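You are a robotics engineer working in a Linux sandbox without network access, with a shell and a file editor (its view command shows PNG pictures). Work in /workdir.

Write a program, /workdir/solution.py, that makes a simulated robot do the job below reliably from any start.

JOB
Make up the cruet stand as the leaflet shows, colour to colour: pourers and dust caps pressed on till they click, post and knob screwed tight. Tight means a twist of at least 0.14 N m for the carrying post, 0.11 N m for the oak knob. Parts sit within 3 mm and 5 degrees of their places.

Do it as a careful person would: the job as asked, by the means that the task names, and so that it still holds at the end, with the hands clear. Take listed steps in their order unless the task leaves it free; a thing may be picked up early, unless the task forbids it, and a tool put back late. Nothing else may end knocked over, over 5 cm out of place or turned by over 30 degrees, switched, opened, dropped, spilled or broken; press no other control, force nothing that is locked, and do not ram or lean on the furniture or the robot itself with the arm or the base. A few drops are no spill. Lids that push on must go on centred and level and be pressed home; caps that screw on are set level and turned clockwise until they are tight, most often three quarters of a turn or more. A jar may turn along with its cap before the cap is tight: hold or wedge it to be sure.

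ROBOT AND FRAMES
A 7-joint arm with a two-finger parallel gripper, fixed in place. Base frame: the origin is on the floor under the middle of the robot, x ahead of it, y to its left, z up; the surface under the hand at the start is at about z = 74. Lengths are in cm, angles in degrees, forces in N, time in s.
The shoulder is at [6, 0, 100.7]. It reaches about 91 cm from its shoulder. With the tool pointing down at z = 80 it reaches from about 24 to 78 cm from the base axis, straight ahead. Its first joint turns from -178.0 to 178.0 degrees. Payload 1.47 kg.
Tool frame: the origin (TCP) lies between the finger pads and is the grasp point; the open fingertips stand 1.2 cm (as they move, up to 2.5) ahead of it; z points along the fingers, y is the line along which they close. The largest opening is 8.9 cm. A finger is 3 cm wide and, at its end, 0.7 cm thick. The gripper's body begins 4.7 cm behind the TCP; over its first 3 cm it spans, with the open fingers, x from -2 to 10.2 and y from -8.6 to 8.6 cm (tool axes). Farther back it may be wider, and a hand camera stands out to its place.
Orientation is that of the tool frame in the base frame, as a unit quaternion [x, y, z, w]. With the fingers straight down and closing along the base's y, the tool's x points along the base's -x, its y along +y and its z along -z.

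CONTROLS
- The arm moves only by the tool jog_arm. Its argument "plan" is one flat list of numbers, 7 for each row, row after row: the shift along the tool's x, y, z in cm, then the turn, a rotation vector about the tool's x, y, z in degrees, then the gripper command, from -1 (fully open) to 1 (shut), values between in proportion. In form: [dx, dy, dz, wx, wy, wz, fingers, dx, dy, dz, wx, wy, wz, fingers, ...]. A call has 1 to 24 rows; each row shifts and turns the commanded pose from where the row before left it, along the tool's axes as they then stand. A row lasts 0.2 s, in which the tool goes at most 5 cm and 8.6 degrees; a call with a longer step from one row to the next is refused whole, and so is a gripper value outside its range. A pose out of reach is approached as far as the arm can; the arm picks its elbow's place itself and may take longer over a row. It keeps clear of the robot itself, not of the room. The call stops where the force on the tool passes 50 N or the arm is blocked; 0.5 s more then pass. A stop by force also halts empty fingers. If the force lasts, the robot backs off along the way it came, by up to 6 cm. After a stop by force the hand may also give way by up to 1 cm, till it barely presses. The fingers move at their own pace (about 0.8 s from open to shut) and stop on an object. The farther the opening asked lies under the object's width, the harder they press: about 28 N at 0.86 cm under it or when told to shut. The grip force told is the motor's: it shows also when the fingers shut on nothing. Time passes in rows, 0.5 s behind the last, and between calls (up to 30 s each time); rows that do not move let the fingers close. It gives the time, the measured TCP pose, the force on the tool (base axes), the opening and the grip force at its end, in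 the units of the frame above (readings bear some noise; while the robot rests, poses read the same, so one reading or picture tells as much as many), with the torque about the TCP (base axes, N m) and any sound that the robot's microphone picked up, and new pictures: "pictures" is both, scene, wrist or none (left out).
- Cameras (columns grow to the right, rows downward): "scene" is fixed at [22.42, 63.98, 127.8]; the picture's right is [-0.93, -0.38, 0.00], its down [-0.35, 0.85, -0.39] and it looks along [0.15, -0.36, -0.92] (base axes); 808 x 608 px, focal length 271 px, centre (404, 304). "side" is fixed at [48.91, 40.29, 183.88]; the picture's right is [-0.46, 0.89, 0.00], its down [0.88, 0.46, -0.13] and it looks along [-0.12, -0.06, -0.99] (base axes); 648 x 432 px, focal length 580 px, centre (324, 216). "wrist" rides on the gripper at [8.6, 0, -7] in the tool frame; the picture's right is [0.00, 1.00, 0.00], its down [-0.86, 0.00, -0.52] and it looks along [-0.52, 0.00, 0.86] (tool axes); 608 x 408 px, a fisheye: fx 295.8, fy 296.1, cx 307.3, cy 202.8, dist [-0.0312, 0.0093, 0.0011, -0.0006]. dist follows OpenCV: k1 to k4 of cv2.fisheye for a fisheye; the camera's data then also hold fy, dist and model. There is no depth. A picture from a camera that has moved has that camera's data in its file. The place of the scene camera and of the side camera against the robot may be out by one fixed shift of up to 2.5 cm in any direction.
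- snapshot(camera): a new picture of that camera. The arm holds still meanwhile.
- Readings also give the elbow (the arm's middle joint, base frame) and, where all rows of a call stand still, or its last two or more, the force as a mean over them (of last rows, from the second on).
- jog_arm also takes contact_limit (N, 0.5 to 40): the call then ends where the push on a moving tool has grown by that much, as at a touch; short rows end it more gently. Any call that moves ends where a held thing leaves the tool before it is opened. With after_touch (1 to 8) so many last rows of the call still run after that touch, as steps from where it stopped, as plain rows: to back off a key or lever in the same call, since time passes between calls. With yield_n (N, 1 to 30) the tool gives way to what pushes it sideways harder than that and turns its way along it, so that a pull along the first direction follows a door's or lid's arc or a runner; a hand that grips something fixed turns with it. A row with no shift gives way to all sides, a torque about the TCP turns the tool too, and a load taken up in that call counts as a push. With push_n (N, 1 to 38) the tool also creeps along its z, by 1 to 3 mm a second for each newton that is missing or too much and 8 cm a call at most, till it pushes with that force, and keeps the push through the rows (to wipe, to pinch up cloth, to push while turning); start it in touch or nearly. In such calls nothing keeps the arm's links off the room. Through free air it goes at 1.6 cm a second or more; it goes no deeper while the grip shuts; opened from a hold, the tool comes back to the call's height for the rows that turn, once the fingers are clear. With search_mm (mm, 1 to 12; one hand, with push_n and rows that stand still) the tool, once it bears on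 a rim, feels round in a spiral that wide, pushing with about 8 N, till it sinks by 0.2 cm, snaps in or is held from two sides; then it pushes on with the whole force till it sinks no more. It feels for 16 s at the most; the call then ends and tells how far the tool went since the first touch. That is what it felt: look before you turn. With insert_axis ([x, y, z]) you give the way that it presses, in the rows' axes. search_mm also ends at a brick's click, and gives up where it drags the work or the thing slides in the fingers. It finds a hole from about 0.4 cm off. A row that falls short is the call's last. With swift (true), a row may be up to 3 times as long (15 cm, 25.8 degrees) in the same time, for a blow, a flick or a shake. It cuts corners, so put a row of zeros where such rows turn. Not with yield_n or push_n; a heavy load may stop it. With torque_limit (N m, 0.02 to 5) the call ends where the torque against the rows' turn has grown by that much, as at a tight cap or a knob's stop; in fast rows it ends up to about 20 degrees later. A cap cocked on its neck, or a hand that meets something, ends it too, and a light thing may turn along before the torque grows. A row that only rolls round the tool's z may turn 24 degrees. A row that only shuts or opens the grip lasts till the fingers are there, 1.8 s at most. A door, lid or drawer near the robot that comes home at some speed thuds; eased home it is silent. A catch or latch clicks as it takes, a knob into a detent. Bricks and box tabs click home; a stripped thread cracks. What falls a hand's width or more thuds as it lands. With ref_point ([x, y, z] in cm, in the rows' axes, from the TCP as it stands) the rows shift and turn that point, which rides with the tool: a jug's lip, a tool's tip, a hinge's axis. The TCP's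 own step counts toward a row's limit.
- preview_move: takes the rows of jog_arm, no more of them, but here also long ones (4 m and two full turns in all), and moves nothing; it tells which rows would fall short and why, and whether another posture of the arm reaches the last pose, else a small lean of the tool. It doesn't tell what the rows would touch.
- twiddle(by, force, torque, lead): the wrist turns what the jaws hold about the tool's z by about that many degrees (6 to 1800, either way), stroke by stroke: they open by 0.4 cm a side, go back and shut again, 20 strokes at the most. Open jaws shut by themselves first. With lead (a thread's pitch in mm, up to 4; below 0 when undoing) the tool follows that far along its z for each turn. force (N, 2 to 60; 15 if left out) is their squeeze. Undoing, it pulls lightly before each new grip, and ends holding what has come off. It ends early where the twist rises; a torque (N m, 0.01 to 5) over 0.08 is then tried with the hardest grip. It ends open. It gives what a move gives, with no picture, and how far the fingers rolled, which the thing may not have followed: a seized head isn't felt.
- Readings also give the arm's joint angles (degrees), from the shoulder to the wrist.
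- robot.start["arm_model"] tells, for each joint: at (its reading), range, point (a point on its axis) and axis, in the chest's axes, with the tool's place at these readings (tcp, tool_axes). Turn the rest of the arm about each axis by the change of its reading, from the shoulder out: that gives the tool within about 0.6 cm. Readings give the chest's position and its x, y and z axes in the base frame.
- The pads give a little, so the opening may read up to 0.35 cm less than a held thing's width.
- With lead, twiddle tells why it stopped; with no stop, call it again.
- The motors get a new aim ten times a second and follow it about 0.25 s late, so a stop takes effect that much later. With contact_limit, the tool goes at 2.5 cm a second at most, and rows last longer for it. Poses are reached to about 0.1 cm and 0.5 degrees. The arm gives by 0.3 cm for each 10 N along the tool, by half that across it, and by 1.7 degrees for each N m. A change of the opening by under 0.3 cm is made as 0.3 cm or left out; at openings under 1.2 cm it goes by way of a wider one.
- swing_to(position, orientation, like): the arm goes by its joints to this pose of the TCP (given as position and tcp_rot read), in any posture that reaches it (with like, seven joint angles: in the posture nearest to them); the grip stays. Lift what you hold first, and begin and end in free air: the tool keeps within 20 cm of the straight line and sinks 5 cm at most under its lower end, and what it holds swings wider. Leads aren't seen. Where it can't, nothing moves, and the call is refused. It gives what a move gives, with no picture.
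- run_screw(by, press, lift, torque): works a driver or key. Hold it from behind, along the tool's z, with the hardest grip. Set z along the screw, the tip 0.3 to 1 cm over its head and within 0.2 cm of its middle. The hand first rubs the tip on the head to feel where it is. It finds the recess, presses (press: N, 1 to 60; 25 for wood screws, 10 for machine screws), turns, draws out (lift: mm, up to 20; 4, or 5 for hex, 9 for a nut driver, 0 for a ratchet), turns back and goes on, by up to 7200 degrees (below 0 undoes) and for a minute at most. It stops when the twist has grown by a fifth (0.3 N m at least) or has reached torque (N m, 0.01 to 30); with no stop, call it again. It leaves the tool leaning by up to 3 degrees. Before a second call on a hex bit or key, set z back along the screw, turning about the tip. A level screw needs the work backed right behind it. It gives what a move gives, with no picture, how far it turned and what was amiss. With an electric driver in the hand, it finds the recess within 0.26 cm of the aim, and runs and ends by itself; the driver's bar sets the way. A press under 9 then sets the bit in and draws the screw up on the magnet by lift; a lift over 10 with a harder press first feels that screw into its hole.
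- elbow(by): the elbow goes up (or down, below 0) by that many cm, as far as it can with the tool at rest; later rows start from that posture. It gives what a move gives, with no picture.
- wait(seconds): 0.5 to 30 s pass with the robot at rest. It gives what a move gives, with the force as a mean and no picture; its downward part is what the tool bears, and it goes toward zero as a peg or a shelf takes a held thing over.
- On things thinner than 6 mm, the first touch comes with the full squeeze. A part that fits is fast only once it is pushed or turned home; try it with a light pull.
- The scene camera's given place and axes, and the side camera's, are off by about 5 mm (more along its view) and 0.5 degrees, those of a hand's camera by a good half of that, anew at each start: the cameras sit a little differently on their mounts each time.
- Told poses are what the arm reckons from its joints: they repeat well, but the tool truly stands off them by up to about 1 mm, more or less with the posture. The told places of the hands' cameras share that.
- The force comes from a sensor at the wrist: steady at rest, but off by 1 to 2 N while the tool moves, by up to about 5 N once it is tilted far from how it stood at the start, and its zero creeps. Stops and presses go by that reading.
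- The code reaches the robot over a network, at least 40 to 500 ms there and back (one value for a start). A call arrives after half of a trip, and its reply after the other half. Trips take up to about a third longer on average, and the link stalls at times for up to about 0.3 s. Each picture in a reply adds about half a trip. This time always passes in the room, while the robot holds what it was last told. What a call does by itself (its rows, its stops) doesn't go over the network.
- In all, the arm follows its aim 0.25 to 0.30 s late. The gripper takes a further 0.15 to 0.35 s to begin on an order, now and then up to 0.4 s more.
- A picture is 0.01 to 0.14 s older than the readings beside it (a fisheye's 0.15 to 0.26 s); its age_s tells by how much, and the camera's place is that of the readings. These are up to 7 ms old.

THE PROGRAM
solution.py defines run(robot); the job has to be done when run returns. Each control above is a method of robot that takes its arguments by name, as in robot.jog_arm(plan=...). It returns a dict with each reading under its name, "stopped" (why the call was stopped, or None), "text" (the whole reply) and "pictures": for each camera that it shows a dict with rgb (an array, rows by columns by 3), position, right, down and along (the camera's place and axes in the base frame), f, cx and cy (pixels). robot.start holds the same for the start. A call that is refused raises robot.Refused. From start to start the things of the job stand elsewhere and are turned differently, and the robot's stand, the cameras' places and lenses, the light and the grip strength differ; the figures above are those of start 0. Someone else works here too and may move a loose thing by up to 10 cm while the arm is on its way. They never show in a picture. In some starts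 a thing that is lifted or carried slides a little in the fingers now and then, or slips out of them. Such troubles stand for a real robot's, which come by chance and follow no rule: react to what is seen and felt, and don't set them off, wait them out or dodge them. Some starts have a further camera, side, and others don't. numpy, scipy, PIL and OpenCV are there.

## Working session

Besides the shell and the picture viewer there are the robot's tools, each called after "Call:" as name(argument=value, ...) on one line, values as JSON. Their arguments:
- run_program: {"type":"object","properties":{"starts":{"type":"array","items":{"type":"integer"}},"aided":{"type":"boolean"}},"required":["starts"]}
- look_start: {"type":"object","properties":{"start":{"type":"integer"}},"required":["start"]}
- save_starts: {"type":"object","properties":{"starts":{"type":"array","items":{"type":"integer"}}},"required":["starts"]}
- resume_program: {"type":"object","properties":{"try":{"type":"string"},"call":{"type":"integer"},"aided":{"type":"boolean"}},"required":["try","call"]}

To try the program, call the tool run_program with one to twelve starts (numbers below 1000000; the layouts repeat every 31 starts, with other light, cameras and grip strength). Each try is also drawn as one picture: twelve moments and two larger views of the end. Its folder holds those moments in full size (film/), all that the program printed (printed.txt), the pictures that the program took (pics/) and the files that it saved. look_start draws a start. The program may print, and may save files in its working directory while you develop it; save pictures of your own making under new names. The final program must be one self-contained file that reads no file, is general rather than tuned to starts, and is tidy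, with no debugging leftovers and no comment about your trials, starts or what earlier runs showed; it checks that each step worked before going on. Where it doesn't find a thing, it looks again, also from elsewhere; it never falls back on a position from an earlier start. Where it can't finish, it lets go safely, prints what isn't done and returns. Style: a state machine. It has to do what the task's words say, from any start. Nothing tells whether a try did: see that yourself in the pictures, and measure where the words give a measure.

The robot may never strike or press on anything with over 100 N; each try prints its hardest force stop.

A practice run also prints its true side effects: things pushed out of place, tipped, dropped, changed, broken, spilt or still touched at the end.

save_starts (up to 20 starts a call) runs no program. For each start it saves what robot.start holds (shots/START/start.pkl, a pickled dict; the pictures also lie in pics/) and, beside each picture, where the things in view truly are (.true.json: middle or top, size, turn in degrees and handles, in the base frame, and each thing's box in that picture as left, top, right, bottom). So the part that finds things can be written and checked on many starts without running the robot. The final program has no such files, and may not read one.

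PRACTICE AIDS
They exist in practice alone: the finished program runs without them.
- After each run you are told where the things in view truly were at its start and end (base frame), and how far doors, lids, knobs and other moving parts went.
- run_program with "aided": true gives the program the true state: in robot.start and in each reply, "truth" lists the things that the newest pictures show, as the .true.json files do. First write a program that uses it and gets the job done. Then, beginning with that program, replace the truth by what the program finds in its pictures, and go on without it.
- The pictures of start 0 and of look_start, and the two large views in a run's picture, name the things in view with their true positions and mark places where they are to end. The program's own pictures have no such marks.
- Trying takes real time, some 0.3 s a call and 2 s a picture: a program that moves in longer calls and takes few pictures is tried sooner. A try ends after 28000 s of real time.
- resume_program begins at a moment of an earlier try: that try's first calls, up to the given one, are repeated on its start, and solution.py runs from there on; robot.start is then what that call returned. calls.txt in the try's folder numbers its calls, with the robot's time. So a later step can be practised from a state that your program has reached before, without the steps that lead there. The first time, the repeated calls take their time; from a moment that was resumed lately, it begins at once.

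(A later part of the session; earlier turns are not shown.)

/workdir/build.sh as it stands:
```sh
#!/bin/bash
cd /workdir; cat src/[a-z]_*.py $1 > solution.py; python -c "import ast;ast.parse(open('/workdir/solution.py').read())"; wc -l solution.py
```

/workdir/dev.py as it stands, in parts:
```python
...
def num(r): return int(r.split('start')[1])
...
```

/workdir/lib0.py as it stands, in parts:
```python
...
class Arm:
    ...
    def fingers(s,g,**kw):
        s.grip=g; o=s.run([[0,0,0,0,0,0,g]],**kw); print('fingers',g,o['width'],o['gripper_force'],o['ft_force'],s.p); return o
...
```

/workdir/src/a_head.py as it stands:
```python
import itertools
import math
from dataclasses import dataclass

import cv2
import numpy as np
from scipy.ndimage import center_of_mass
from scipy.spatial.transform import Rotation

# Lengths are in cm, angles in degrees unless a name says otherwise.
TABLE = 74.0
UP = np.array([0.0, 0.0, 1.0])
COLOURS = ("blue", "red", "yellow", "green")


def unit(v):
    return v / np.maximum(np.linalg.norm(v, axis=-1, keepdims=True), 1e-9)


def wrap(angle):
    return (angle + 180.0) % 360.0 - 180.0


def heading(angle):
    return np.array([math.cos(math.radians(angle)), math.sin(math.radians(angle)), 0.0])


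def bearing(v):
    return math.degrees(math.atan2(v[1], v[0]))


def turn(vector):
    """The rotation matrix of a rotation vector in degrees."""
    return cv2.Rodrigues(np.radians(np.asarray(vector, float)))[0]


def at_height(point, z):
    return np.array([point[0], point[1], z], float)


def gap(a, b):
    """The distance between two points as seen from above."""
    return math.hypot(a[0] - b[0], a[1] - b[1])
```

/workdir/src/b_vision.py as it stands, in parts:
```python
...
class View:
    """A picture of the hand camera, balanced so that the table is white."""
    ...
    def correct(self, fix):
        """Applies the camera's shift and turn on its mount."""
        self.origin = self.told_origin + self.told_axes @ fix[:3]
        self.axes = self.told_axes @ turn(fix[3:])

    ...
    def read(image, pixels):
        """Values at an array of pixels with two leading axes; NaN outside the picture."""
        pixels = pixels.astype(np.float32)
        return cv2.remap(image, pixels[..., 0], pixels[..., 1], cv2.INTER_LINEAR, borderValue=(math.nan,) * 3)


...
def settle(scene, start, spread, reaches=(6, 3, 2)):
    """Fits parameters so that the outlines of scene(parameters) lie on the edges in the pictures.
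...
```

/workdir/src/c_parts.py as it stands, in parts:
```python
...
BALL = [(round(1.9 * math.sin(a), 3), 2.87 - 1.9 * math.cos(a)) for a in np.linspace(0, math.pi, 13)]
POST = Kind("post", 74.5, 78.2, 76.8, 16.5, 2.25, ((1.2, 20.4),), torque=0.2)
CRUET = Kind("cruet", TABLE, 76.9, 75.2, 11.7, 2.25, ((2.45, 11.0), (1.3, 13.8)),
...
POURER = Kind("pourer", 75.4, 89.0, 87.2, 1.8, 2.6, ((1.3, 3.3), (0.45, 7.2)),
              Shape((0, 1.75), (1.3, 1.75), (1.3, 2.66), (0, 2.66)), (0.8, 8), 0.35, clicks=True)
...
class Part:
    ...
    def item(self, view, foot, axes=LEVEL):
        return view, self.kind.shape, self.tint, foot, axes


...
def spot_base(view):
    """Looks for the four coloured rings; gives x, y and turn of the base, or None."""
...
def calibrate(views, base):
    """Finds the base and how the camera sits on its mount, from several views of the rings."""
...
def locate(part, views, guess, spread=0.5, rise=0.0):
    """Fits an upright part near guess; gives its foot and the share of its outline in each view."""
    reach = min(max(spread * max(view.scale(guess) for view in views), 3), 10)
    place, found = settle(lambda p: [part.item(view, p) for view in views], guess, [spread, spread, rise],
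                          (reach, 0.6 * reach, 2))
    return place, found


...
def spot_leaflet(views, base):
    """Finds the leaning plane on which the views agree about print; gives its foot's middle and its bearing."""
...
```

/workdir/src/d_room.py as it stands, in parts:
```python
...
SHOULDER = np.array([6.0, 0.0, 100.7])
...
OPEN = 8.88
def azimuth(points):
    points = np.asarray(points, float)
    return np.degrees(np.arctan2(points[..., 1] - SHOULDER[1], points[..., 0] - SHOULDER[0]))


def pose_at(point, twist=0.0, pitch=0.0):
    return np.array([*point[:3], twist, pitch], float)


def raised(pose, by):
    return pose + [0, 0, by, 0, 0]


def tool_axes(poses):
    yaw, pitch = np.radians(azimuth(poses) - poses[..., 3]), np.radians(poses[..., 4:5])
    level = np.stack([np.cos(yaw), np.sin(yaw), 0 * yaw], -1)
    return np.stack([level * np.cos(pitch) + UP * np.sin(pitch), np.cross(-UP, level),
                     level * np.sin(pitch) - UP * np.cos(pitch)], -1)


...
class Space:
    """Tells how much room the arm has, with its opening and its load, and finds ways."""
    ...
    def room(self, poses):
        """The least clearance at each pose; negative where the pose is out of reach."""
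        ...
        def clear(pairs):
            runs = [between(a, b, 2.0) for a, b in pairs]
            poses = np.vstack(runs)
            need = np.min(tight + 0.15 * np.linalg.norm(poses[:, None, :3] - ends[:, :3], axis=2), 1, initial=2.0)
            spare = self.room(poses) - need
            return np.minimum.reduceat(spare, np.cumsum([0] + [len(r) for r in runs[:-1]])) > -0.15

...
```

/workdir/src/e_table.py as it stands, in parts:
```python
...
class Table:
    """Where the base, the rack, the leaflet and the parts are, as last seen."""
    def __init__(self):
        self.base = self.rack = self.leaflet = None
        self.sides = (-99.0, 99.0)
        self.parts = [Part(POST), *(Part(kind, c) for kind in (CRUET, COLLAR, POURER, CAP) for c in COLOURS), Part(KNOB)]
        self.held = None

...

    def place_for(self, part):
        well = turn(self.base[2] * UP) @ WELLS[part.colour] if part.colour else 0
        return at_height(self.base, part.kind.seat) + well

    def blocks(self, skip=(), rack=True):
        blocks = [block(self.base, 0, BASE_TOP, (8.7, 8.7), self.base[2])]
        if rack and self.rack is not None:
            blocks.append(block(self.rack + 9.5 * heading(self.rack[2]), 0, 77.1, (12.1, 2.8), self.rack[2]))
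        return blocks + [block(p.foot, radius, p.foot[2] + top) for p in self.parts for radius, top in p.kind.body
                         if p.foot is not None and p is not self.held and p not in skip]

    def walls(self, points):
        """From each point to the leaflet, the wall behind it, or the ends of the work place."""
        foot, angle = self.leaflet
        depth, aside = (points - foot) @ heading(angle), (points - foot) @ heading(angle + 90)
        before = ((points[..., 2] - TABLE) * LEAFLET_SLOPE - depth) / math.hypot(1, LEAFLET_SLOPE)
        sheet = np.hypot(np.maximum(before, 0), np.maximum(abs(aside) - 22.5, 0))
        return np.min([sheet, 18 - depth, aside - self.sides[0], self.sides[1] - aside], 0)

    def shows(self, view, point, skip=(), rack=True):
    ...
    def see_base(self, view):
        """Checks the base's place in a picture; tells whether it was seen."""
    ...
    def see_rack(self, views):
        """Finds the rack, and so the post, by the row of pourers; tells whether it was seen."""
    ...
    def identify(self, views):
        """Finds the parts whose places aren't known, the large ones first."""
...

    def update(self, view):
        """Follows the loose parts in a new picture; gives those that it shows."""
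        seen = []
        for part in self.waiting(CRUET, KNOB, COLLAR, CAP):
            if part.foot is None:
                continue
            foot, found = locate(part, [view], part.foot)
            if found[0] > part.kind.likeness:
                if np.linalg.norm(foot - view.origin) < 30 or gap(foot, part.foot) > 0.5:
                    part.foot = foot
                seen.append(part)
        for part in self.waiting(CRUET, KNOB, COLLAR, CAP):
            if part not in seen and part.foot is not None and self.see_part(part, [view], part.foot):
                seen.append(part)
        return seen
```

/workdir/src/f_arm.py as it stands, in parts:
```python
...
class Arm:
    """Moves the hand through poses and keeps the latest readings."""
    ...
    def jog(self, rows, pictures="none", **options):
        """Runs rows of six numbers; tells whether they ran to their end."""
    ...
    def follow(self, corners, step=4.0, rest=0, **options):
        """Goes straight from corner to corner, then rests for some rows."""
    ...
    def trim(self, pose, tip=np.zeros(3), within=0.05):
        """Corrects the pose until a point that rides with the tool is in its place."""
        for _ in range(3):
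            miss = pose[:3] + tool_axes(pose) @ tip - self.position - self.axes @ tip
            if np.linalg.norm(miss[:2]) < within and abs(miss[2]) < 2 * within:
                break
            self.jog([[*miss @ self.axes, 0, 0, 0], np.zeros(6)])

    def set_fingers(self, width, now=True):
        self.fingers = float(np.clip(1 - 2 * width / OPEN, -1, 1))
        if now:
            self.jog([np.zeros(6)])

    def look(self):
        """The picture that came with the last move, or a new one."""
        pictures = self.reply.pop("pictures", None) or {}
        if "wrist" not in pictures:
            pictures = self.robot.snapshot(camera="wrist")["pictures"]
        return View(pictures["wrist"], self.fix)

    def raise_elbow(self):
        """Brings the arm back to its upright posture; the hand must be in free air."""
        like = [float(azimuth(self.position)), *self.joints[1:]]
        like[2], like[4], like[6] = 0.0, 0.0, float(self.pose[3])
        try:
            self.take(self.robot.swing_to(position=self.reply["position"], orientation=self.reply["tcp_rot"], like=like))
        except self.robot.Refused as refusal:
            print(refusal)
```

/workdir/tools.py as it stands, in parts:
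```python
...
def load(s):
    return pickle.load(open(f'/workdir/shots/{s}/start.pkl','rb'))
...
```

```bash
cd /workdir && python - <<'EOF'
s=open('src/e_table.py').read()
a=s.index("        foot, angle = self.leaflet\n        aside = ["); b=s.index('    def update')
s=s[:a]+'''
    def fence(self, margin):
        """Widens the work place to this margin beyond the outermost parts."""
        foot, angle = self.leaflet
        aside = (np.array([SHOULDER] + [p.foot for p in self.parts if p.foot is not None]) - foot) @ heading(angle + 90)
        self.sides = (min(self.sides[0], aside.min() - margin), max(self.sides[1], aside.max() + margin))

'''+s[b:]
s=s.replace("self.sides = (-99.0, 99.0)","self.sides = (0.0, 0.0)")
s=s.replace('''        return np.min([sheet, 18 - depth, aside - self.sides[0], self.sides[1] - aside], 0)
''','''        return np.minimum(sheet, 18 - depth)

    def bounds(self, points):
        """The same, with the two ends of the work place."""
        aside = (points - self.leaflet[0]) @ heading(self.leaflet[1] + 90)
        return np.min([self.walls(points), aside - self.sides[0], self.sides[1] - aside], 0)

    def space(self, width, load=(), skip=(), rack=True):
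        return Space(self.blocks(skip, rack), self.bounds, width, load)
''').replace("From each point to the leaflet, the wall behind it, or the ends of the work place.","From each point to the leaflet or the wall behind it.")
s=s.replace('''    def place_for(''','''    def column(self, part):
        """The part and all others that belong over the same spot of the base."""
        return [p for p in self.parts if p is part or (p.fitted and p.colour == part.colour)]

    def place_for(''')
open('src/e_table.py','w').write(s)
s=open('src/c_parts.py').read()
s=s.replace("((1.2, 20.4),), torque","((1.2, 19.0), (0.3, 20.4)), torque")
open('src/c_parts.py','w').write(s)
s=open('src/f_arm.py').read()
a=s.index("    def look(self)")
s=s[:a]+'''    def ease(self):
        """Backs off until the hand no longer presses down."""
        push = self.reply["ft_force"][2]
        if push > 3:
            self.jog([[*0.03 * (push - 1) * UP @ self.axes, 0, 0, 0], np.zeros(6)])

'''+s[a:]
s=s.replace('''        except self.robot.Refused as refusal:
            print(refusal)''','''        except self.robot.Refused:
            self.take(self.robot.elbow(by=15))''')
open('src/f_arm.py','w').write(s)
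EOF
cat > src/g_job.py <<'EOF'


# ---------------------------------------------------------------- the job

TWISTS = np.arange(-130.0, 131.0, 10.0)
PITCHES = (0, 4, 8, 12, 16, 20, 25, 30, 35, 40)
MARGIN = 0.4


class Trouble(Exception):
    """The job can't go on."""


@dataclass
class Grip:
    """How a part lies in the hand: its foot in the tool's frame, and the pitch at which it is upright."""

    foot: np.ndarray
    pitch: float

    @classmethod
    def planned(cls, kind, pitch):
        """The grip with the fingertips' lower corners at the part's holding height."""
        s, c = math.sin(math.radians(pitch)), math.cos(math.radians(pitch))
        x = -1.5 * pitch / 45
        return cls(np.array([x, 0, 2.5]) - (kind.hold + (1.5 + x) * s) * np.array([s, 0, -c]), pitch)

    def poses(self, foot, twists):
        """The hand's poses with the part upright on this point."""
        poses = np.array([pose_at(foot, twist, self.pitch) for twist in twists])
        for _ in range(3):
            poses[:, :3] = foot - tool_axes(poses) @ self.foot
        return poses

    def pose(self, foot, twist):
        return self.poses(foot, [twist])[0]

    def balls(self, kind):
        """Balls in the tool's frame that cover the part."""
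        radius, top = kind.body[0]
        up = turn([0, -self.pitch, 0]) @ -UP
        return [(*self.foot + height * up, radius) for height in np.arange(min(radius, top), top + 0.1, max(radius, 2))]


def drawn_back(poses, kind):
    """The poses with the fingers drawn back from over a part."""
    back = np.zeros_like(poses)
    back[..., :3] = max(6.0, kind.body[-1][1] - kind.hold + 2.6) * tool_axes(poses)[..., 2]
    return poses - back


def loose_width(kind):
    return kind.width + 1.8


class Job:
    """The state machine. Each state is a method that returns the next one."""

    def __init__(self, robot):
        self.robot, self.arm, self.table = robot, Arm(robot), Table()
        self.part = self.grip = self.twist = None
        self.tries = Counter()

    def run(self):
        state = self.survey
        while state:
            try:
                state = state()
            except (Trouble, self.robot.Refused) as trouble:
                print(f"Stopping: {trouble}")
                state = None if state == self.finish else self.finish
        for part in self.table.parts:
            if not part.fitted:
                print(f"Not done: {part}")

    # ---- helpers

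    def count(self, what, limit):
        """Counts another go at something with the present part."""
        self.tries[self.part, what] += 1
        if self.tries[self.part, what] > limit:
            raise Trouble(f"{self.part or 'the stand'}: too many goes to {what}")
        return self.tries[self.part, what]

    def space(self, **options):
        held = self.table.held
        if held:
            return self.table.space(held.kind.width, self.grip.balls(held.kind), **options)
        return self.table.space(max(self.arm.width, (1 - self.arm.fingers) * OPEN / 2), **options)

    def travel(self, goal, **options):
        """Goes to a pose by a clear way, low if it carries something."""
        for _ in range(2):
            way = self.space().way(self.arm.pose, goal, 0.1 if self.table.held else 0.0)
            if way is None:
                raise Trouble(f"no clear way for {self.part}")
            if self.arm.follow(way, 3.0 if self.table.held else 4.5, rest=2, **options):
                return
        raise Trouble(f"the arm was stopped: {self.arm.reply['stopped']}")

    def look_from(self, pose):
        self.travel(pose, pictures="wrist")
        return self.arm.look()

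    def look_round(self, middle, shift=0):
        """Pictures of the whole work place, from above all that stands there."""
        views = []
        self.arm.set_fingers(OPEN, now=False)
        for angle, radius, pitch in ((0, 46, 35), (32, 46, 35), (28, 35, 15), (-8, 35, 15), (-42, 35, 15), (-32, 46, 35)):
            point = SHOULDER + (radius + shift / 3) * heading(middle + angle + shift)
            if not self.arm.follow([pose_at(at_height(point, 108), 0, pitch)], 4.5, rest=2, pictures="wrist"):
                raise Trouble(f"the arm was stopped: {self.arm.reply['stopped']}")
            views.append(self.arm.look())
            if abs(self.arm.joints[2]) > 25:
                self.arm.raise_elbow()
        return [views[i] for i in (0, 1, 5, 2, 3, 4)]

    def pick_options(self, part, grip, foot):
        """For each twist, the room there is to take a part from this point."""
        poses = grip.poses(foot, TWISTS)
        space = self.table.space(loose_width(part.kind), skip=self.table.column(part) if foot[2] > 77 else [part],
                                 rack=part.kind not in (POST, POURER))
        return self.room_at(space, poses, part.kind, part.kind.rest > TABLE and 3.3 or 2.0)

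    def fit_options(self, part, grip):
        """For each twist, the room there is to put a part in its place."""
        poses = grip.poses(self.table.place_for(part), TWISTS)
        space = self.table.space(loose_width(part.kind), skip=self.table.column(part))
        return self.room_at(space, poses, part.kind, part.kind.entry - part.kind.seat + 2.0)

    @staticmethod
    def room_at(space, poses, kind, lift):
        back = drawn_back(poses, kind)
        return np.min([space.room(p) for p in (poses, (poses + back) / 2, back, raised(poses, lift))], 0)

    @staticmethod
    def best_twist(rooms, liked):
        """The cost and the twist of the best of these options."""
        costs = np.where(rooms > MARGIN, 3 / np.clip(rooms, 0.1, 2.5) + (abs(TWISTS - liked) + abs(TWISTS)) / 250, np.inf)
        return costs.min(), TWISTS[costs.argmin()]

    def plan_pick(self, part):
        """The cost, grip and twist to take a part with, if possible such that it can go straight on."""
        plans = []
        for pitch in PITCHES:
            grip = Grip.planned(part.kind, pitch)
            onward, liked = self.best_twist(self.fit_options(part, grip), 0)
            cost, twist = self.best_twist(self.pick_options(part, grip, part.foot), liked)
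            plans.append((cost + min(onward, 12 if part.kind.rest == TABLE else np.inf) + pitch / 8, grip, twist))
        return min(plans, key=lambda plan: plan[0])

    def let_go(self):
        """Opens the fingers and draws back for a look."""
        kind = self.part.kind
        self.arm.ease()
        self.arm.set_fingers(loose_width(kind))
        self.table.held = None
        self.arm.follow([drawn_back(self.arm.pose, kind)], 2.0, rest=2, pictures="wrist")
        return self.arm.look()

    def holds(self):
        return abs(self.arm.width - self.part.kind.width) < 0.45

    def held_foot(self):
        return self.arm.position + self.arm.axes @ self.grip.foot

    def see_held(self, view):
        """Checks how the part lies in the fingers."""
        arm, grip, pivot = self.arm, self.grip, np.array([0, 0, 1.8])

        def shifted(p):
            return Grip(pivot + p[:3] + turn([0, p[3], 0]) @ (grip.foot - pivot), grip.pitch - p[3])

        def scene(p):
            now = shifted(p)
            return [self.part.item(view, arm.position + arm.axes @ now.foot, turn((arm.pose[4] - now.pitch) * arm.axes[:, 1]))]

        if self.part.kind.shape:
            self.tight = settle(scene, np.zeros(4), [0.03, 0.03, 0.02, 0.2], (4, 2))
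            self.loose = settle(scene, np.zeros(4), [0.4, 0.05, 0.6, 6], (10, 6, 3, 2))

    def aim(self, view):
        """Where the part's foot has to go, by the base and what already stands in its well."""
        target = self.table.place_for(self.part)
        below = [p for p in self.table.column(self.part) if p.fitted and p.kind.shape]
        if below:
            guide = below[-1] if below[-1].kind is POURER else below[0]
            foot, found = locate(guide, [view], guide.foot, 0.2)
            if found[0] > 0.7 * guide.kind.likeness:
                guide.foot = foot
            target = at_height(guide.foot, target[2])
        return target

    # ---- states

    def survey(self):
        """Finds the base, the leaflet and the parts, and how the camera sits on the hand."""
        arm, table = self.arm, self.table
        guesses = [spot_base(View(picture)) for picture in self.robot.start["pictures"].values()]
        middles = [azimuth(guess) for guess in guesses if guess is not None][:1]
        arm.follow([pose_at(at_height(SHOULDER + 38 * heading(azimuth(arm.pose)), 112), arm.pose[3])])
        for middle in middles + [azimuth(arm.pose) + 40, 90]:
            views = self.look_round(middle)
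            guesses = [guess for guess in map(spot_base, views) if guess is not None]
            if guesses and abs(azimuth(guesses[0]) - middle) > 20:
                views = self.look_round(azimuth(guesses[0]))
            if guesses:
                break
        else:
            raise Trouble("the base wasn't found")
        table.base, arm.fix, _ = calibrate(views, guesses[0])
        table.leaflet = spot_leaflet(views[:3], table.base)
        table.identify(views)
        table.fence(12.5)
        for twist in (-120, -40, 40, 120):
            poses = np.array([pose_at(at_height(table.base - 2 * heading(azimuth(table.base) - twist), z), twist)
                              for z in (88, 92, 96, 100)])
            views += [self.look_from(pose) for pose in poses[self.space().room(poses) > 2.5][:1]]
        table.base, arm.fix, _ = calibrate(views, table.base)
        for view in views:
            view.correct(arm.fix)
        for part in table.parts:
            part.foot = None
        table.identify(views)
        table.fence(12.5)
        return self.choose

    def search(self):
        """Looks again, from other places each time, for the parts that aren't where they were."""
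        shift = (0, 12, -9, 6, -4)[self.count("find it", 5) - 1]
        self.travel(pose_at(at_height(SHOULDER + 44 * heading(azimuth(self.table.base)), 108), 0, 20))
        views = self.look_round(azimuth(self.table.base), shift)
        for view in views:
            self.table.update(view)
        self.table.identify(views)
        self.table.fence(8)
        return self.choose

    def choose(self):
        """Takes up the next step of the leaflet, beginning with the part that is easiest to get at."""
        todo = [p for p in self.table.parts if not p.fitted]
        if not todo:
            return self.finish
        self.part = next((p for p in todo if p.foot is None), None)
        if self.part:
            return self.search
        self.part = min((p for p in todo if p.kind is todo[0].kind), key=lambda p: self.plan_pick(p)[0])
        return self.approach

    def approach(self):
        """Goes over the part and sees that it is still there."""
        self.count("take it", 8)
        part, expected = self.part, self.part.foot
        cost, self.grip, self.twist = self.plan_pick(part)
        if cost == np.inf:
            raise Trouble(f"no room to take {part}")
        self.arm.set_fingers(loose_width(part.kind), now=False)
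        view = self.look_from(drawn_back(self.grip.pose(part.foot, self.twist), part.kind))
        seen = part in self.table.update(view)
        if part.kind in (POST, POURER):
            seen = self.table.see_rack([view])
        self.table.fence(8)
        if not seen:
            part.foot = None
            return self.search
        return self.approach if gap(part.foot, expected) > 0.8 else self.take

    def take(self):
        """Grips the part and lifts it clear."""
        arm, part = self.arm, self.part
        pose = self.grip.pose(part.foot, self.twist)
        if not arm.follow([drawn_back(pose, part.kind), pose], 2.0, contact_limit=5) and arm.pose[2] > pose[2] + 0.4:
            self.let_go()
            return self.approach
        arm.trim(pose, within=0.07)
        arm.set_fingers(0)
        if not self.holds():
            self.let_go()
            return self.approach
        self.grip = Grip((part.foot - arm.position) @ arm.axes * [1, 0, 1], arm.pose[4])
        self.table.held = part
        arm.follow([raised(arm.pose, 2.0 if part.kind.rest == TABLE else 3.3)], 1.2)
        return self.carry

    def carry(self):
        """Brings the part over its place."""
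        part = self.part
        cost, self.twist = self.best_twist(self.fit_options(part, self.grip), self.twist)
        if cost == np.inf:
            return self.park
        expected = self.table.place_for(part)
        view = self.look_from(self.grip.pose(at_height(expected, part.kind.entry + 2), self.twist))
        if not self.holds():
            return self.lost
        self.see_held(view)
        self.table.update(view)
        if not self.table.see_base(view):
            raise Trouble("the base is gone")
        if gap(self.table.place_for(part), expected) > 0.8:
            return self.carry
        self.target = self.aim(view)
        return self.insert

    def park(self):
        """Sets the part down where it can be taken with a better grip."""
        raise Trouble("park")

    def lost(self):
        """The part has left the fingers."""
        self.table.held = self.part.foot = None
        return self.search

    def insert(self):
        """Lowers the part into its place; if it stands on a rim, tries again a little to the side."""
        arm, kind = self.arm, self.part.kind
        ahead, aside = unit(arm.axes[:, 0] * [1, 1, 0]), arm.axes[:, 1]
        for x, y in ((0, 0), (1, 0), (-1, 0), (0, 1), (0, -1), (2, 0), (-2, 0), (1.2, 1.2), (-1.2, -1.2), (1.2, -1.2), (-1.2, 1.2)):
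            target = self.target + 0.12 * (x * ahead + y * aside)
            above = self.grip.pose(at_height(target, kind.entry + 0.5), self.twist)
            arm.follow([above], 1.0, rest=1, contact_limit=4)
            arm.trim(above, self.grip.foot)
            arm.heard = ""
            down = (target[2] - 0.3 - self.held_foot()[2]) * UP @ arm.axes
            arm.jog([[*down / 10, 0, 0, 0]] * 10, contact_limit=4)
            if not self.holds():
                return self.lost
            if self.held_foot()[2] < kind.seat + 0.55 * (kind.entry - kind.seat):
                self.part.foot = self.held_foot()
                return self.screw if kind.torque else self.press if kind.clicks else self.check
        raise Trouble(f"{self.part} doesn't go in")

    def press(self):
        """Pushes the part home, first as it is held, then with the shut fingers from above."""
        arm, kind = self.arm, self.part.kind
        for _ in range(2):
            if "snap" not in arm.heard:
                arm.jog([[*-0.1 * UP @ arm.axes, 0, 0, 0]] * 5)
        if "snap" not in arm.heard:
            raise Trouble("no click")
        return self.check

    def screw(self):
        """Takes the part squarely and turns it until it is tight."""
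        arm, kind = self.arm, self.part.kind
        arm.ease()
        arm.set_fingers(kind.width + 1.0)
        self.table.held = None
        self.grip = Grip.planned(kind, 0)
        pose = self.grip.pose(at_height(self.target, self.part.foot[2]), arm.pose[3])
        arm.follow([pose], 1.0, rest=1)
        arm.trim(pose)
        for _ in range(4):
            reply = arm.take(self.robot.twiddle(by=1200, force=15, torque=kind.torque, lead=1.0))
            if "torque asked for" in reply["text"]:
                return self.check
        raise Trouble(f"{self.part} doesn't get tight")

    def check(self):
        """Lets go and sees that the part sits in its place."""
        part = self.part
        view = self.let_go()
        part.foot, part.fitted = at_height(self.target, part.kind.seat), True
        if part.kind.shape:
            self.checked = foot, found = locate(part, [view], part.foot, 0.3, 0.5)
        self.table.update(view)
        if abs(self.arm.joints[2]) > 30:
            self.travel(pose_at(at_height(SHOULDER + 46 * heading(azimuth(self.arm.pose)), 110), self.arm.pose[3]))
            self.arm.raise_elbow()
        return self.choose

    def finish(self):
        """Takes the hand clear of everything."""
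        if self.table.held:
            self.let_go()
        self.travel(pose_at(at_height(SHOULDER + 38 * heading(azimuth(self.arm.pose)), 112), self.arm.pose[3]))


def run(robot):
    Job(robot).run()
EOF
sed -i 's/^from dataclasses/from collections import Counter\nfrom dataclasses/' src/a_head.py
cat > offline.py <<'EOF'
from dev import *
import time,sys
maps=pickle.load(open('maps.pkl','rb'))
class R:
    start=load(0)
def simulate(name,m):
    j=Job(R); tb=j.table; tb.base,tb.rack,tb.leaflet,_,feet=m
    for p,f in zip(tb.parts,feet):
        p.foot=f
        if f is None: p.fitted=True; p.foot=tb.place_for(p)
    tb.fence(12.5); line=name; pose=pose_at(at_height(tb.base,100)); t0=time.time(); worst=0
    while True:
        todo=[p for p in tb.parts if not p.fitted]
        if not todo: break
        p=j.part=min((p for p in todo if p.kind is todo[0].kind),key=lambda p:j.plan_pick(p)[0])
        cost,grip,tw=j.plan_pick(p); r1=j.pick_options(p,grip,p.foot)[TWISTS==tw][0]
        fo=j.fit_options(p,grip); c2,tw2=j.best_twist(fo,tw); r2=fo[TWISTS==tw2][0]
        note=''
        if cost<np.inf:
            t=time.time()
            w=tb.space(loose_width(p.kind)).way(pose,drawn_back(grip.pose(p.foot,tw),p.kind))
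            if w is None: note+=' NOWAY1'
            if c2<np.inf:
                tb.held=p; j.grip=grip
                w=j.space().way(raised(grip.pose(p.foot,tw),2.0 if p.kind.rest==TABLE else 3.3),grip.pose(at_height(tb.place_for(p),p.kind.entry+2),tw2),0.1); tb.held=None
                if w is None: note+=' NOWAY2'
                pose=drawn_back(grip.pose(tb.place_for(p),tw2),p.kind)
            worst=max(worst,time.time()-t)
        if cost==np.inf: note+=' NOPICK'
        elif c2==np.inf: note+=' PARK'
        if note or grip.pitch>12 or min(r1,r2)<1.0: line+=f" | {p} r{gap(p.foot,SHOULDER):.0f} p{grip.pitch} {tw:.0f}>{tw2:.0f} {r1:.1f} {r2:.1f}{note}"
        p.fitted=True; p.foot=tb.place_for(p)
    print(line,f'[{time.time()-t0:.0f}s {worst:.1f}]')
for k,m in maps.items():
    if len(sys.argv)<2 or num(k) in map(int,sys.argv[1:]): simulate(k,m)
EOF
python offline.py
```

```text
008_start0 [5s 0.2]
009_start2 | post r74 p16 0>0 8.9 13.9 | collar (blue) r77 p16 -10>-10 3.0 2.0 | cap (red) r77 p16 30>0 2.3 2.5 [6s 0.2]
008_start7 | cruet (green) r44 p0 -80>-80 6.1 2.5 NOWAY2 [5s 0.2]
009_start9 [5s 0.2]
009_start11 [5s 0.2]
008_start12 | cruet (yellow) r84 p35 -20>-50 7.2 2.1 | knob r79 p20 0>0 5.1 3.7 [5s 0.2]
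009_start15 | collar (yellow) r81 p35 -40>-80 1.7 2.4 [6s 0.2]
009_start19 [6s 0.2]
009_start20 [6s 0.4]
009_start25 | post r77 p20 0>0 9.0 12.5 [6s 0.5]
009_start28 [7s 0.2]
```

```bash
cd /workdir && cat > dbg.py <<'EOF'


import pickle as _pk
np.set_printoptions(suppress=True,linewidth=200,precision=2)
_L=open('log.txt','w')
def _P(*x): _L.write(' '.join(str(v) for v in x)+'\n'); _L.flush()
_CR={'green':'olive','blue':'rice','red':'wine','yellow':'sunflower'}
def _truth(job,p,near):
    T=job.arm.reply.get('truth') or []
    key={'post':'carrying post','cruet':f"{_CR.get(p.colour)}",'collar':'collar','pourer':f'{p.colour} pourer','cap':f'{p.colour} dust cap','knob':'oak knob'}[p.kind.name]
    L=[t for t in T if key in t['name']]
    if not L or near is None: return ''
    t=min(L,key=lambda t:gap(t['centre'],near))
    return f"true-est {np.array([*t['centre'][:2],t['foot_top_z'][0]])-near} tilt {t['tilt']}"
def _wrap(name):
    f=getattr(Job,name)
    def g(self):
        self.tight=self.loose=self.checked=None
        try: n=f(self)
        except BaseException as e:
            _P(name,self.part,'EXC',repr(e),self.arm.reply['text'][-300:]); raise
        a=self.arm; p=self.part; x=''
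        if name=='survey': x=f'fix {a.fix} base {self.table.base} leaflet {self.table.leaflet} missing {[str(q) for q in self.table.parts if q.foot is None]}'
        if name=='approach': x=f'pitch {self.grip.pitch} twist {self.twist} foot {p.foot} '+_truth(self,p,p.foot)
        if name in('take','carry','insert','press') and self.table.held: x=f'w {a.width} g {a.reply["gripper_force"]} F {a.reply["ft_force"]} foot {self.held_foot()} '+_truth(self,p,self.held_foot())
        if name=='carry' and self.tight: x+=f' tight {self.tight[1]} loose {self.loose[0]} {self.loose[1]}'
        if name=='carry' and hasattr(self,'target'): x+=f' aim {(self.target-self.table.place_for(p))[:2]} tw {self.twist}'
        if name in('insert','press','screw'): x+=f' heard {a.heard!r}'
        if name=='screw': x+=f" rolled {a.reply.get('fingers rolled')} z {a.position[2]}"
        if name=='check': x=(f'seen {self.checked[0]-self.table.place_for(p)} {self.checked[1]} ' if self.checked else '')+_truth(self,p,self.table.place_for(p))
        if name!='choose' or n.__name__!='approach': _P(f"{_N[0]} t{a.reply['time']:.0f} {name}>{n.__name__ if n else None} {p} q3 {a.joints[2]:.0f}",x)
        return n
    g.__name__=name; setattr(Job,name,g)
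for _n in 'survey search choose approach take carry park lost insert press screw check finish inspect'.split():
    if hasattr(Job,_n): _wrap(_n)
_N=[0]
_take=Arm.take
def _t(self,reply):
    _N[0]+=1
    if reply.get('stopped') and 'push on' not in str(reply['stopped']): _P('   stopped:',str(reply['stopped'])[:150],reply['position'],reply['ft_force'])
    if reply.get('heard') and reply['heard']!='snap': _P('   heard:',reply['heard'])
    return _take(self,reply)
Arm.take=_t
EOF
./build.sh dbg.py
```

```text
1165 solution.py
```

Call:
run_program(starts=[3], aided=true)

```text
start 3: the program ran to its end; ended at 409 s after 135 calls; force stops 0; side effects: none; picture: runs/010_start3/film.png
truly, at the start (base frame, cm): marble cruet base middle [48.0, 9.5, 76.1], turned 4.0 degrees; olive oil cruet middle [60.5, 34.2, 80.9], turned -12.0 degrees; cork drip collar middle [39.0, -35.1, 74.5], turned -92.0 degrees; sunflower oil cruet middle [42.0, 42.7, 80.9], turned -164.0 degrees; cork drip collar middle [64.1, 2.3, 74.5], turned 21.0 degrees; wine vinegar cruet middle [33.5, 22.8, 80.9], turned 140.0 degrees; cork drip collar middle [47.8, -5.0, 74.5], turned -75.0 degrees; rice vinegar cruet middle [28.9, 35.6, 80.9], turned 175.0 degrees; cork drip collar middle [31.9, -26.0, 74.5], turned -179.0 degrees; carrying post middle [57.5, -27.3, 84.7], turned 180.0 degrees; green pourer middle [57.5, -13.0, 79.0], turned -90.0 degrees; green dust cap middle [39.5, -8.9, 74.9], turned -5.0 degrees; yellow pourer middle [57.5, -22.0, 79.0], turned -90.0 degrees; yellow dust cap middle [69.9, -14.4, 74.9], turned -22.0 degrees; red pourer middle [57.5, -8.5, 79.0], turned -90.0 degrees; red dust cap middle [35.4, 5.1, 74.9], turned -8.0 degrees
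truly, at the end (base frame, cm): marble cruet base middle [48.0, 9.5, 76.1], turned 4.0 degrees; olive oil cruet middle [43.0, 13.8, 82.1], turned -43.0 degrees; cork drip collar middle [43.0, 13.8, 86.9], turned -45.0 degrees; sunflower oil cruet middle [52.4, 14.5, 82.1], turned 163.0 degrees; cork drip collar middle [53.1, 5.0, 86.9], turned 55.0 degrees; wine vinegar cruet middle [43.5, 4.6, 82.1], turned 107.0 degrees; cork drip collar middle [43.5, 4.5, 86.9], turned -120.0 degrees; rice vinegar cruet middle [53.0, 5.1, 82.1], turned 104.0 degrees; cork drip collar middle [52.4, 14.5, 86.9], turned -117.0 degrees; carrying post middle [48.0, 9.5, 87.0], turned -142.0 degrees; green pourer middle [57.5, -13.0, 79.0], turned -90.0 degrees; green dust cap middle [39.5, -8.9, 74.9], turned -5.0 degrees; yellow pourer middle [52.4, 14.5, 90.9], turned 18.0 degrees; yellow dust cap middle [69.9, -14.4, 74.9], turned -22.0 degrees; red pourer middle [57.5, -8.5, 79.0], turned -90.0 degrees; red dust cap middle [35.4, 5.1, 74.9], turned -8.0 degrees
Stopping: no click
Not done: pourer (blue)
Not done: pourer (red)
Not done: pourer (yellow)
Not done: pourer (green)
Not done: cap (blue)
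Not done: cap (red)
Not done: cap (yellow)
Not done: cap (green)
Not done: knob
```

```bash
cd /workdir; cut -c1-260 runs/010_start3/log.txt
```

```text
14 t41 survey>choose None q3 -44 fix [-0.16 -0.01  0.77 -0.11  0.01 -0.09] base [47.94  9.49  4.13] leaflet (array([68.51, 10.38, 74.  ]), np.float64(3.1881191571077707)) missing []
16 t51 approach>take post q3 -49 pitch 0 twist 0.0 foot [ 57.38 -27.27  74.5 ] true-est [ 0.12 -0.03  0.  ] tilt 0
19 t57 take>carry post q3 -50 w 2.24 g 25.3 F [-0.4, -0.2, -1.0] foot [ 57.36 -27.28  77.85] true-est [ 0.14 -0.12  0.05] tilt 0
20 t62 carry>insert post q3 -33 w 2.24 g 24.6 F [-0.1, -0.1, -1.1] foot [48.08  9.45 80.1 ] true-est [ 0.22  0.05 -0.  ] tilt 0 aim [0. 0.] tw 0.0
   stopped: stopped in row 8: the force on the tool changed by as much as was asked; the commanded pose now lies on the row's line, as far along as the tool got [47.85, 9.51, 96.19] [-3.4, 0.4, -0.8]
25 t68 insert>screw post q3 -33 w 2.2 g 24.8 F [-3.4, 0.4, -0.8] foot [47.79  9.6  77.2 ] true-est [ 0.21 -0.1  -0.  ] tilt 0 heard ''
   stopped: the twist at the wrist rose to the torque asked for [47.99, 9.55, 95.74] [-0.1, 0.4, 0.0]
32 t180 screw>check post q3 2  heard '' rolled 363.0 z 95.74
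34 t183 check>choose post q3 2 true-est [ 0.07 -0.02  0.  ] tilt 0
35 t186 approach>take cruet (yellow) q3 21 pitch 0 twist 0.0 foot [41.99 42.67 74.  ] true-est [0.01 0.03 0.  ] tilt 0
38 t192 take>carry cruet (yellow) q3 21 w 2.28 g 23.9 F [-0.1, 0.2, -2.7] foot [42.04 42.68 75.99] true-est [-0.04  0.02  0.01] tilt 0
39 t196 carry>insert cruet (yellow) q3 7 w 2.28 g 24.8 F [-0.2, 0.1, -2.6] foot [52.29 14.54 78.8 ] true-est [ 0.01 -0.04  0.  ] tilt 0 tight [0.77] loose [ 0.06  0.02 -0.09 -0.28] [0.79] aim [0. 0.] tw 0.0
   stopped: stopped in row 10: the force on the tool changed by as much as was asked; the commanded pose now lies on the row's line, as far along as the tool got [52.35, 14.46, 89.38] [0.2, 0.0, -1.8]
42 t202 insert>check cruet (yellow) q3 7 w 2.28 g 24.4 F [0.2, 0.0, -1.8] foot [52.38 14.53 75.2 ] true-est [ 0.02 -0.03 -0.  ] tilt 0 heard ''
44 t205 check>choose cruet (yellow) q3 7 seen [ 0.05 -0.03 -0.01] [0.72] true-est [ 0.08 -0.02  0.  ] tilt 0
45 t208 approach>take cruet (blue) q3 26 pitch 0 twist 0.0 foot [28.8  35.58 74.  ] true-est [0.1  0.02 0.  ] tilt 0
48 t215 take>carry cruet (blue) q3 27 w 2.28 g 24.7 F [-0.2, -0.3, -2.9] foot [28.74 35.54 76.01] true-est [ 0.06  0.06 -0.01] tilt 0
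50 t222 carry>insert cruet (blue) q3 9 w 2.28 g 25.3 F [-0.4, 0.1, -2.3] foot [52.86  5.15 78.77] true-est [ 0.04 -0.05  0.03] tilt 0 tight [0.36] loose [ 0.08  0.07 -0.06 -0.04] [0.65] aim [0. 0.] tw 20.0
   stopped: stopped in row 10: the force on the tool changed by as much as was asked; the commanded pose now lies on the row's line, as far along as the tool got [53.0, 5.11, 89.38] [0.0, -0.2, -2.3]
52 t227 insert>check cruet (blue) q3 9 w 2.28 g 24.6 F [0.0, -0.2, -2.3] foot [53.06  5.12 75.2 ] true-est [-0.06 -0.02 -0.  ] tilt 0 heard ''
54 t230 check>choose cruet (blue) q3 9 seen [ 0.02 -0.08 -0.09] [0.75] true-est [ 0.02 -0.02  0.  ] tilt 0
55 t233 approach>take cruet (red) q3 21 pitch 0 twist 0.0 foot [33.5  22.73 74.  ] true-est [0.   0.07 0.  ] tilt 0
59 t240 take>carry cruet (red) q3 22 w 2.24 g 25.4 F [-0.1, -0.3, -2.8] foot [33.54 22.74 75.96] true-est [-0.04  0.06 -0.06] tilt 1
60 t243 carry>insert cruet (red) q3 7 w 2.24 g 24.5 F [0.1, 0.2, -2.7] foot [43.58  4.44 78.88] true-est [ 0.02  0.06 -0.08] tilt 1 tight [0.83] loose [ 0.03 -0.01 -0.08 -0.16] [0.82] aim [0. 0.] tw 0.0
   stopped: stopped in row 10: the force on the tool changed by as much as was asked; the commanded pose now lies on the row's line, as far along as the tool got [43.71, 4.5, 89.44] [0.1, -0.1, -2.3]
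65 t251 insert>check cruet (red) q3 7 w 2.24 g 24.8 F [0.1, -0.1, -2.3] foot [43.62  4.52 75.23] true-est [-0.02  0.08 -0.03] tilt 1 heard ''
67 t254 check>choose cruet (red) q3 6 seen [-0.09  0.1   0.01] [0.74] true-est [-0.11  0.16  0.  ] tilt 0
68 t257 approach>take cruet (green) q3 18 pitch 0 twist 0.0 foot [60.49 34.15 74.  ] true-est [0.01 0.05 0.  ] tilt 0
71 t263 take>carry cruet (green) q3 17 w 2.24 g 24.6 F [-0.3, -0.3, -2.7] foot [60.44 34.14 76.04] true-est [ 0.06  0.06 -0.04] tilt 0
72 t267 carry>insert cruet (green) q3 13 w 2.24 g 24.6 F [-0.7, -0.4, -2.4] foot [42.89 13.84 78.81] true-est [ 0.01 -0.04 -0.01] tilt 0 tight [0.51] loose [ 0.04  0.06 -0.    0.1 ] [0.71] aim [0. 0.] tw 20.0
   stopped: stopped in row 10: the force on the tool changed by as much as was asked; the commanded pose now lies on the row's line, as far along as the tool got [42.92, 13.79, 89.37] [-0.1, -0.3, -1.9]
76 t273 insert>check cruet (green) q3 13 w 2.24 g 24.5 F [-0.1, -0.3, -1.9] foot [42.95 13.82 75.19] true-est [-0.05 -0.02  0.01] tilt 0 heard ''
78 t276 check>choose cruet (green) q3 12 seen [-0.05 -0.15  0.04] [0.69] true-est [-0.02 -0.08  0.  ] tilt 0
79 t281 approach>take collar (yellow) q3 -22 pitch 0 twist 0.0 foot [ 31.9  -26.05  74.  ] true-est [0.   0.05 0.  ] tilt 0
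83 t288 take>carry collar (yellow) q3 -22 w 3.88 g 25.0 F [0.2, 0.1, -0.1] foot [ 31.87 -26.05  76.03] true-est [-0.07  0.05 -0.03] tilt 0
84 t293 carry>insert collar (yellow) q3 9 w 3.88 g 25.3 F [-0.1, -0.5, 0.3] foot [52.46 14.54 91.02] true-est [-0.06 -0.04 -0.02] tilt 0 tight [0.36] loose [-0.22  0.02  0.07 -2.44] [0.64] aim [ 0.04 -0.03] tw 0.0
   stopped: stopped in row 10: the force on the tool changed by as much as was asked; the commanded pose now lies on the row's line, as far along as the tool got [52.42, 14.49, 88.89] [-0.1, -0.2, 0.8]
88 t300 insert>check collar (yellow) q3 9 w 3.88 g 24.9 F [-0.1, -0.2, 0.8] foot [52.38 14.49 86.39] true-est [0.02 0.01 0.01] tilt 0 heard ''
90 t303 check>choose collar (yellow) q3 9 seen [-0.03 -0.08  0.02] [0.52] true-est [ 0.09 -0.02  0.  ] tilt 0
91 t307 approach>take collar (green) q3 -22 pitch 0 twist 0.0 foot [ 38.97 -35.11  74.  ] true-est [0.03 0.01 0.  ] tilt 0
97 t317 take>carry collar (green) q3 -20 w 3.84 g 24.3 F [-0.2, -0.4, 0.1] foot [ 38.91 -35.08  75.99] true-est [-0.01 -0.02  0.01] tilt 0
98 t322 carry>insert collar (green) q3 10 w 3.84 g 25.3 F [0.1, -0.2, 0.8] foot [43.   13.89 90.92] true-est [-0.    0.01 -0.02] tilt 0 tight [0.56] loose [-0.12  0.03  0.05 -2.16] [0.71] aim [ 0.02 -0.1 ] tw 20.0
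   stopped: stopped in row 10: the force on the tool changed by as much as was asked; the commanded pose now lies on the row's line, as far along as the tool got [42.94, 13.76, 88.94] [-0.3, -0.4, 0.7]
100 t326 insert>check collar (green) q3 11 w 3.84 g 25.1 F [-0.3, -0.4, 0.7] foot [42.96 13.74 86.38] true-est [ 0.04 -0.04  0.02] tilt 0 heard ''
102 t330 check>choose collar (green) q3 10 seen [-0.02 -0.17 -0.03] [0.58] true-est [ 0.06 -0.06  0.  ] tilt 0
103 t334 approach>take collar (red) q3 2 pitch 0 twist 50.0 foot [47.7  -5.06 74.  ] true-est [0.1  0.06 0.  ] tilt 0
106 t340 take>carry collar (red) q3 2 w 3.88 g 25.3 F [0.1, -0.5, 0.2] foot [47.74 -5.02 75.98] true-est [-0.04 -0.08  0.02] tilt 0
107 t345 carry>insert collar (red) q3 10 w 3.88 g 24.9 F [0.1, -0.3, 0.1] foot [43.61  4.45 90.98] true-est [-0.01 -0.05  0.02] tilt 0 tight [0.5] loose [-0.13  0.02  0.15 -2.75] [0.62] aim [-0.09  0.06] tw 110.0
   stopped: stopped in row 10: the force on the tool changed by as much as was asked; the commanded pose now lies on the row's line, as far along as the tool got [43.52, 4.57, 89.01] [-0.2, -0.3, 0.4]
109 t349 insert>check collar (red) q3 10 w 3.88 g 23.9 F [-0.2, -0.3, 0.4] foot [43.52  4.58 86.42] true-est [-0.02 -0.08 -0.02] tilt 0 heard ''
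111 t352 check>choose collar (red) q3 10 seen [-0.09  0.08 -0.03] [0.53] true-est [-0.1   0.06  0.  ] tilt 0
112 t356 approach>take collar (blue) q3 5 pitch 0 twist 50.0 foot [64.08  2.28 74.  ] true-est [0.02 0.02 0.  ] tilt 0
115 t363 take>carry collar (blue) q3 4 w 3.96 g 24.5 F [-0.1, -0.5, 0.7] foot [64.04  2.25 76.04] true-est [-0.04 -0.05 -0.04] tilt 0
116 t367 carry>insert collar (blue) q3 8 w 3.96 g 24.5 F [-0.3, -0.1, 0.3] foot [52.98  5.07 91.05] true-est [ 0.02  0.03 -0.05] tilt 0 tight [0.51] loose [-0.09  0.03  0.03 -1.72] [0.62] aim [ 0.05 -0.1 ] tw 20.0
   stopped: stopped in row 10: the force on the tool changed by as much as was asked; the commanded pose now lies on the row's line, as far along as the tool got [53.01, 5.06, 88.93] [-0.1, 0.1, 1.2]
118 t372 insert>check collar (blue) q3 8 w 3.92 g 25.5 F [-0.1, 0.1, 1.2] foot [53.06  5.06 86.41] true-est [ 0.04 -0.06 -0.01] tilt 0 heard ''
120 t375 check>choose collar (blue) q3 8 seen [ 0.08 -0.16 -0.01] [0.57] true-est [ 0.11 -0.17  0.  ] tilt 0
121 t379 approach>take pourer (yellow) q3 -10 pitch 0 twist 70.0 foot [ 57.48 -21.9   75.4 ] true-est [ 0.02 -0.1   0.  ] tilt 0
126 t388 take>carry pourer (yellow) q3 -10 w 2.6 g 25.1 F [0.3, -0.2, -0.3] foot [ 57.47 -21.91  78.75] true-est [-0.07 -0.09 -0.05] tilt 0
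128 t395 carry>insert pourer (yellow) q3 10 w 2.6 g 24.4 F [0.1, -0.4, -0.1] foot [52.35 14.52 90.94] true-est [ 0.05 -0.02 -0.04] tilt 0 tight [0.19] loose [-0.01  0.   -0.08 -0.08] [0.29] aim [ 0.05 -0.03] tw 0.0
   stopped: stopped in row 10: the force on the tool changed by as much as was asked; the commanded pose now lies on the row's line, as far along as the tool got [52.4, 14.5, 91.68] [-0.4, -0.8, 0.9]
130 t399 insert>press pourer (yellow) q3 10 w 2.6 g 24.8 F [-0.4, -0.8, 0.9] foot [52.36 14.47 87.37] true-est [ 0.14  0.03 -0.07] tilt 0 heard ''
press pourer (yellow) EXC Trouble('no click')  0.13, 0.0]
width: 2.6
gripper_force: 25.3
joint angles: [7.3, 6.3, 10.5, 118.3, -1.7, 54.9, 1.4]
elbow: [14.2, 1.99, 129.31]
joints allow a turn about the tool's z of: [170.0, -180.0]
chest position: [-0.03, -0.01, 100.7]
chest axes: [[1.0, 0.0, 0.0003], [0.0, 1.0, 0.0001], [-0.0003, -0.0001, 1.0]]
136 t409 finish>None pourer (yellow) q3 9 
```

```bash
cd /workdir; tail -12 runs/010_start3/calls.txt | cut -c1-330; grep -n -i -B1 -A1 "snap" runs/005_start3/printed.txt | cut -c1-330 | head -24; sed -n 26,36p runs/010_start3/calls.txt | cut -c1-250
```

```text
124 386.8 s jog_arm
125 388.0 s jog_arm
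126 393.5 s jog_arm
127 394.6 s jog_arm
128 396.1 s jog_arm
129 398.7 s jog_arm
130 400.4 s jog_arm
131 402.0 s jog_arm
132 403.0 s jog_arm
133 404.9 s jog_arm
134 406.9 s jog_arm
135 409.2 s jog_arm
144-{'time': 468.0, 'position': [43.84, 4.48, 91.66], 'ft_force': [-2.7, -0.7, 15.3], 'torque': [0.1, 0.2, 0.01], 'width': 2.6, 'gripper_force': 25.0}
145:{'time': 468.9, 'position': [43.85, 4.52, 91.57], 'ft_force': [-3.1, -0.5, 14.9], 'torque': [0.04, 0.16, 0.0], 'width': 2.6, 'gripper_force': 25.0, 'heard': 'snap'}
146-{'time': 469.7, 'position': [43.87, 4.5, 91.57], 'ft_force': [-3.1, -0.5, 17.4], 'torque': [0.07, 0.06, 0.01], 'width': 2.6, 'gripper_force': 25.1}
--
164-{'time': 499.2, 'position': [52.55, 14.56, 91.71], 'ft_force': [-2.8, 0.3, 14.9], 'torque': [0.12, 0.06, 0.0], 'width': 2.6, 'gripper_force': 24.7}
165:{'time': 500.1, 'position': [52.5, 14.6, 91.6], 'ft_force': [-3.2, 0.0, 14.8], 'torque': [0.07, 0.11, -0.01], 'width': 2.6, 'gripper_force': 24.6, 'heard': 'snap'}
166-{'time': 500.9, 'position': [52.6, 14.57, 91.62], 'ft_force': [-3.1, 0.5, 18.4], 'torque': [0.07, 0.17, 0.0], 'width': 2.6, 'gripper_force': 25.0}
--
184-{'time': 533.4, 'position': [43.2, 13.96, 91.66], 'ft_force': [-2.5, -0.2, 16.3], 'torque': [0.07, 0.13, 0.0], 'width': 2.6, 'gripper_force': 24.9}
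185:{'time': 534.2, 'position': [43.2, 13.99, 91.55], 'ft_force': [-2.9, -0.3, 16.5], 'torque': [-0.01, 0.16, -0.01], 'width': 2.6, 'gripper_force': 24.9, 'heard': 'snap'}
186-{'time': 535.1, 'position': [43.3, 13.97, 91.55], 'ft_force': [-2.6, -0.2, 19.4], 'torque': [0.01, 0.08, 0.01], 'width': 2.6, 'gripper_force': 24.5}
26 70.7 s jog_arm
27 71.8 s jog_arm
28 72.8 s jog_arm
29 73.8 s jog_arm
30 136.0 s twiddle
31 179.7 s twiddle
32 180.9 s jog_arm
33 182.7 s jog_arm
34 186.3 s jog_arm
35 189.8 s jog_arm
36 191.3 s jog_arm
```

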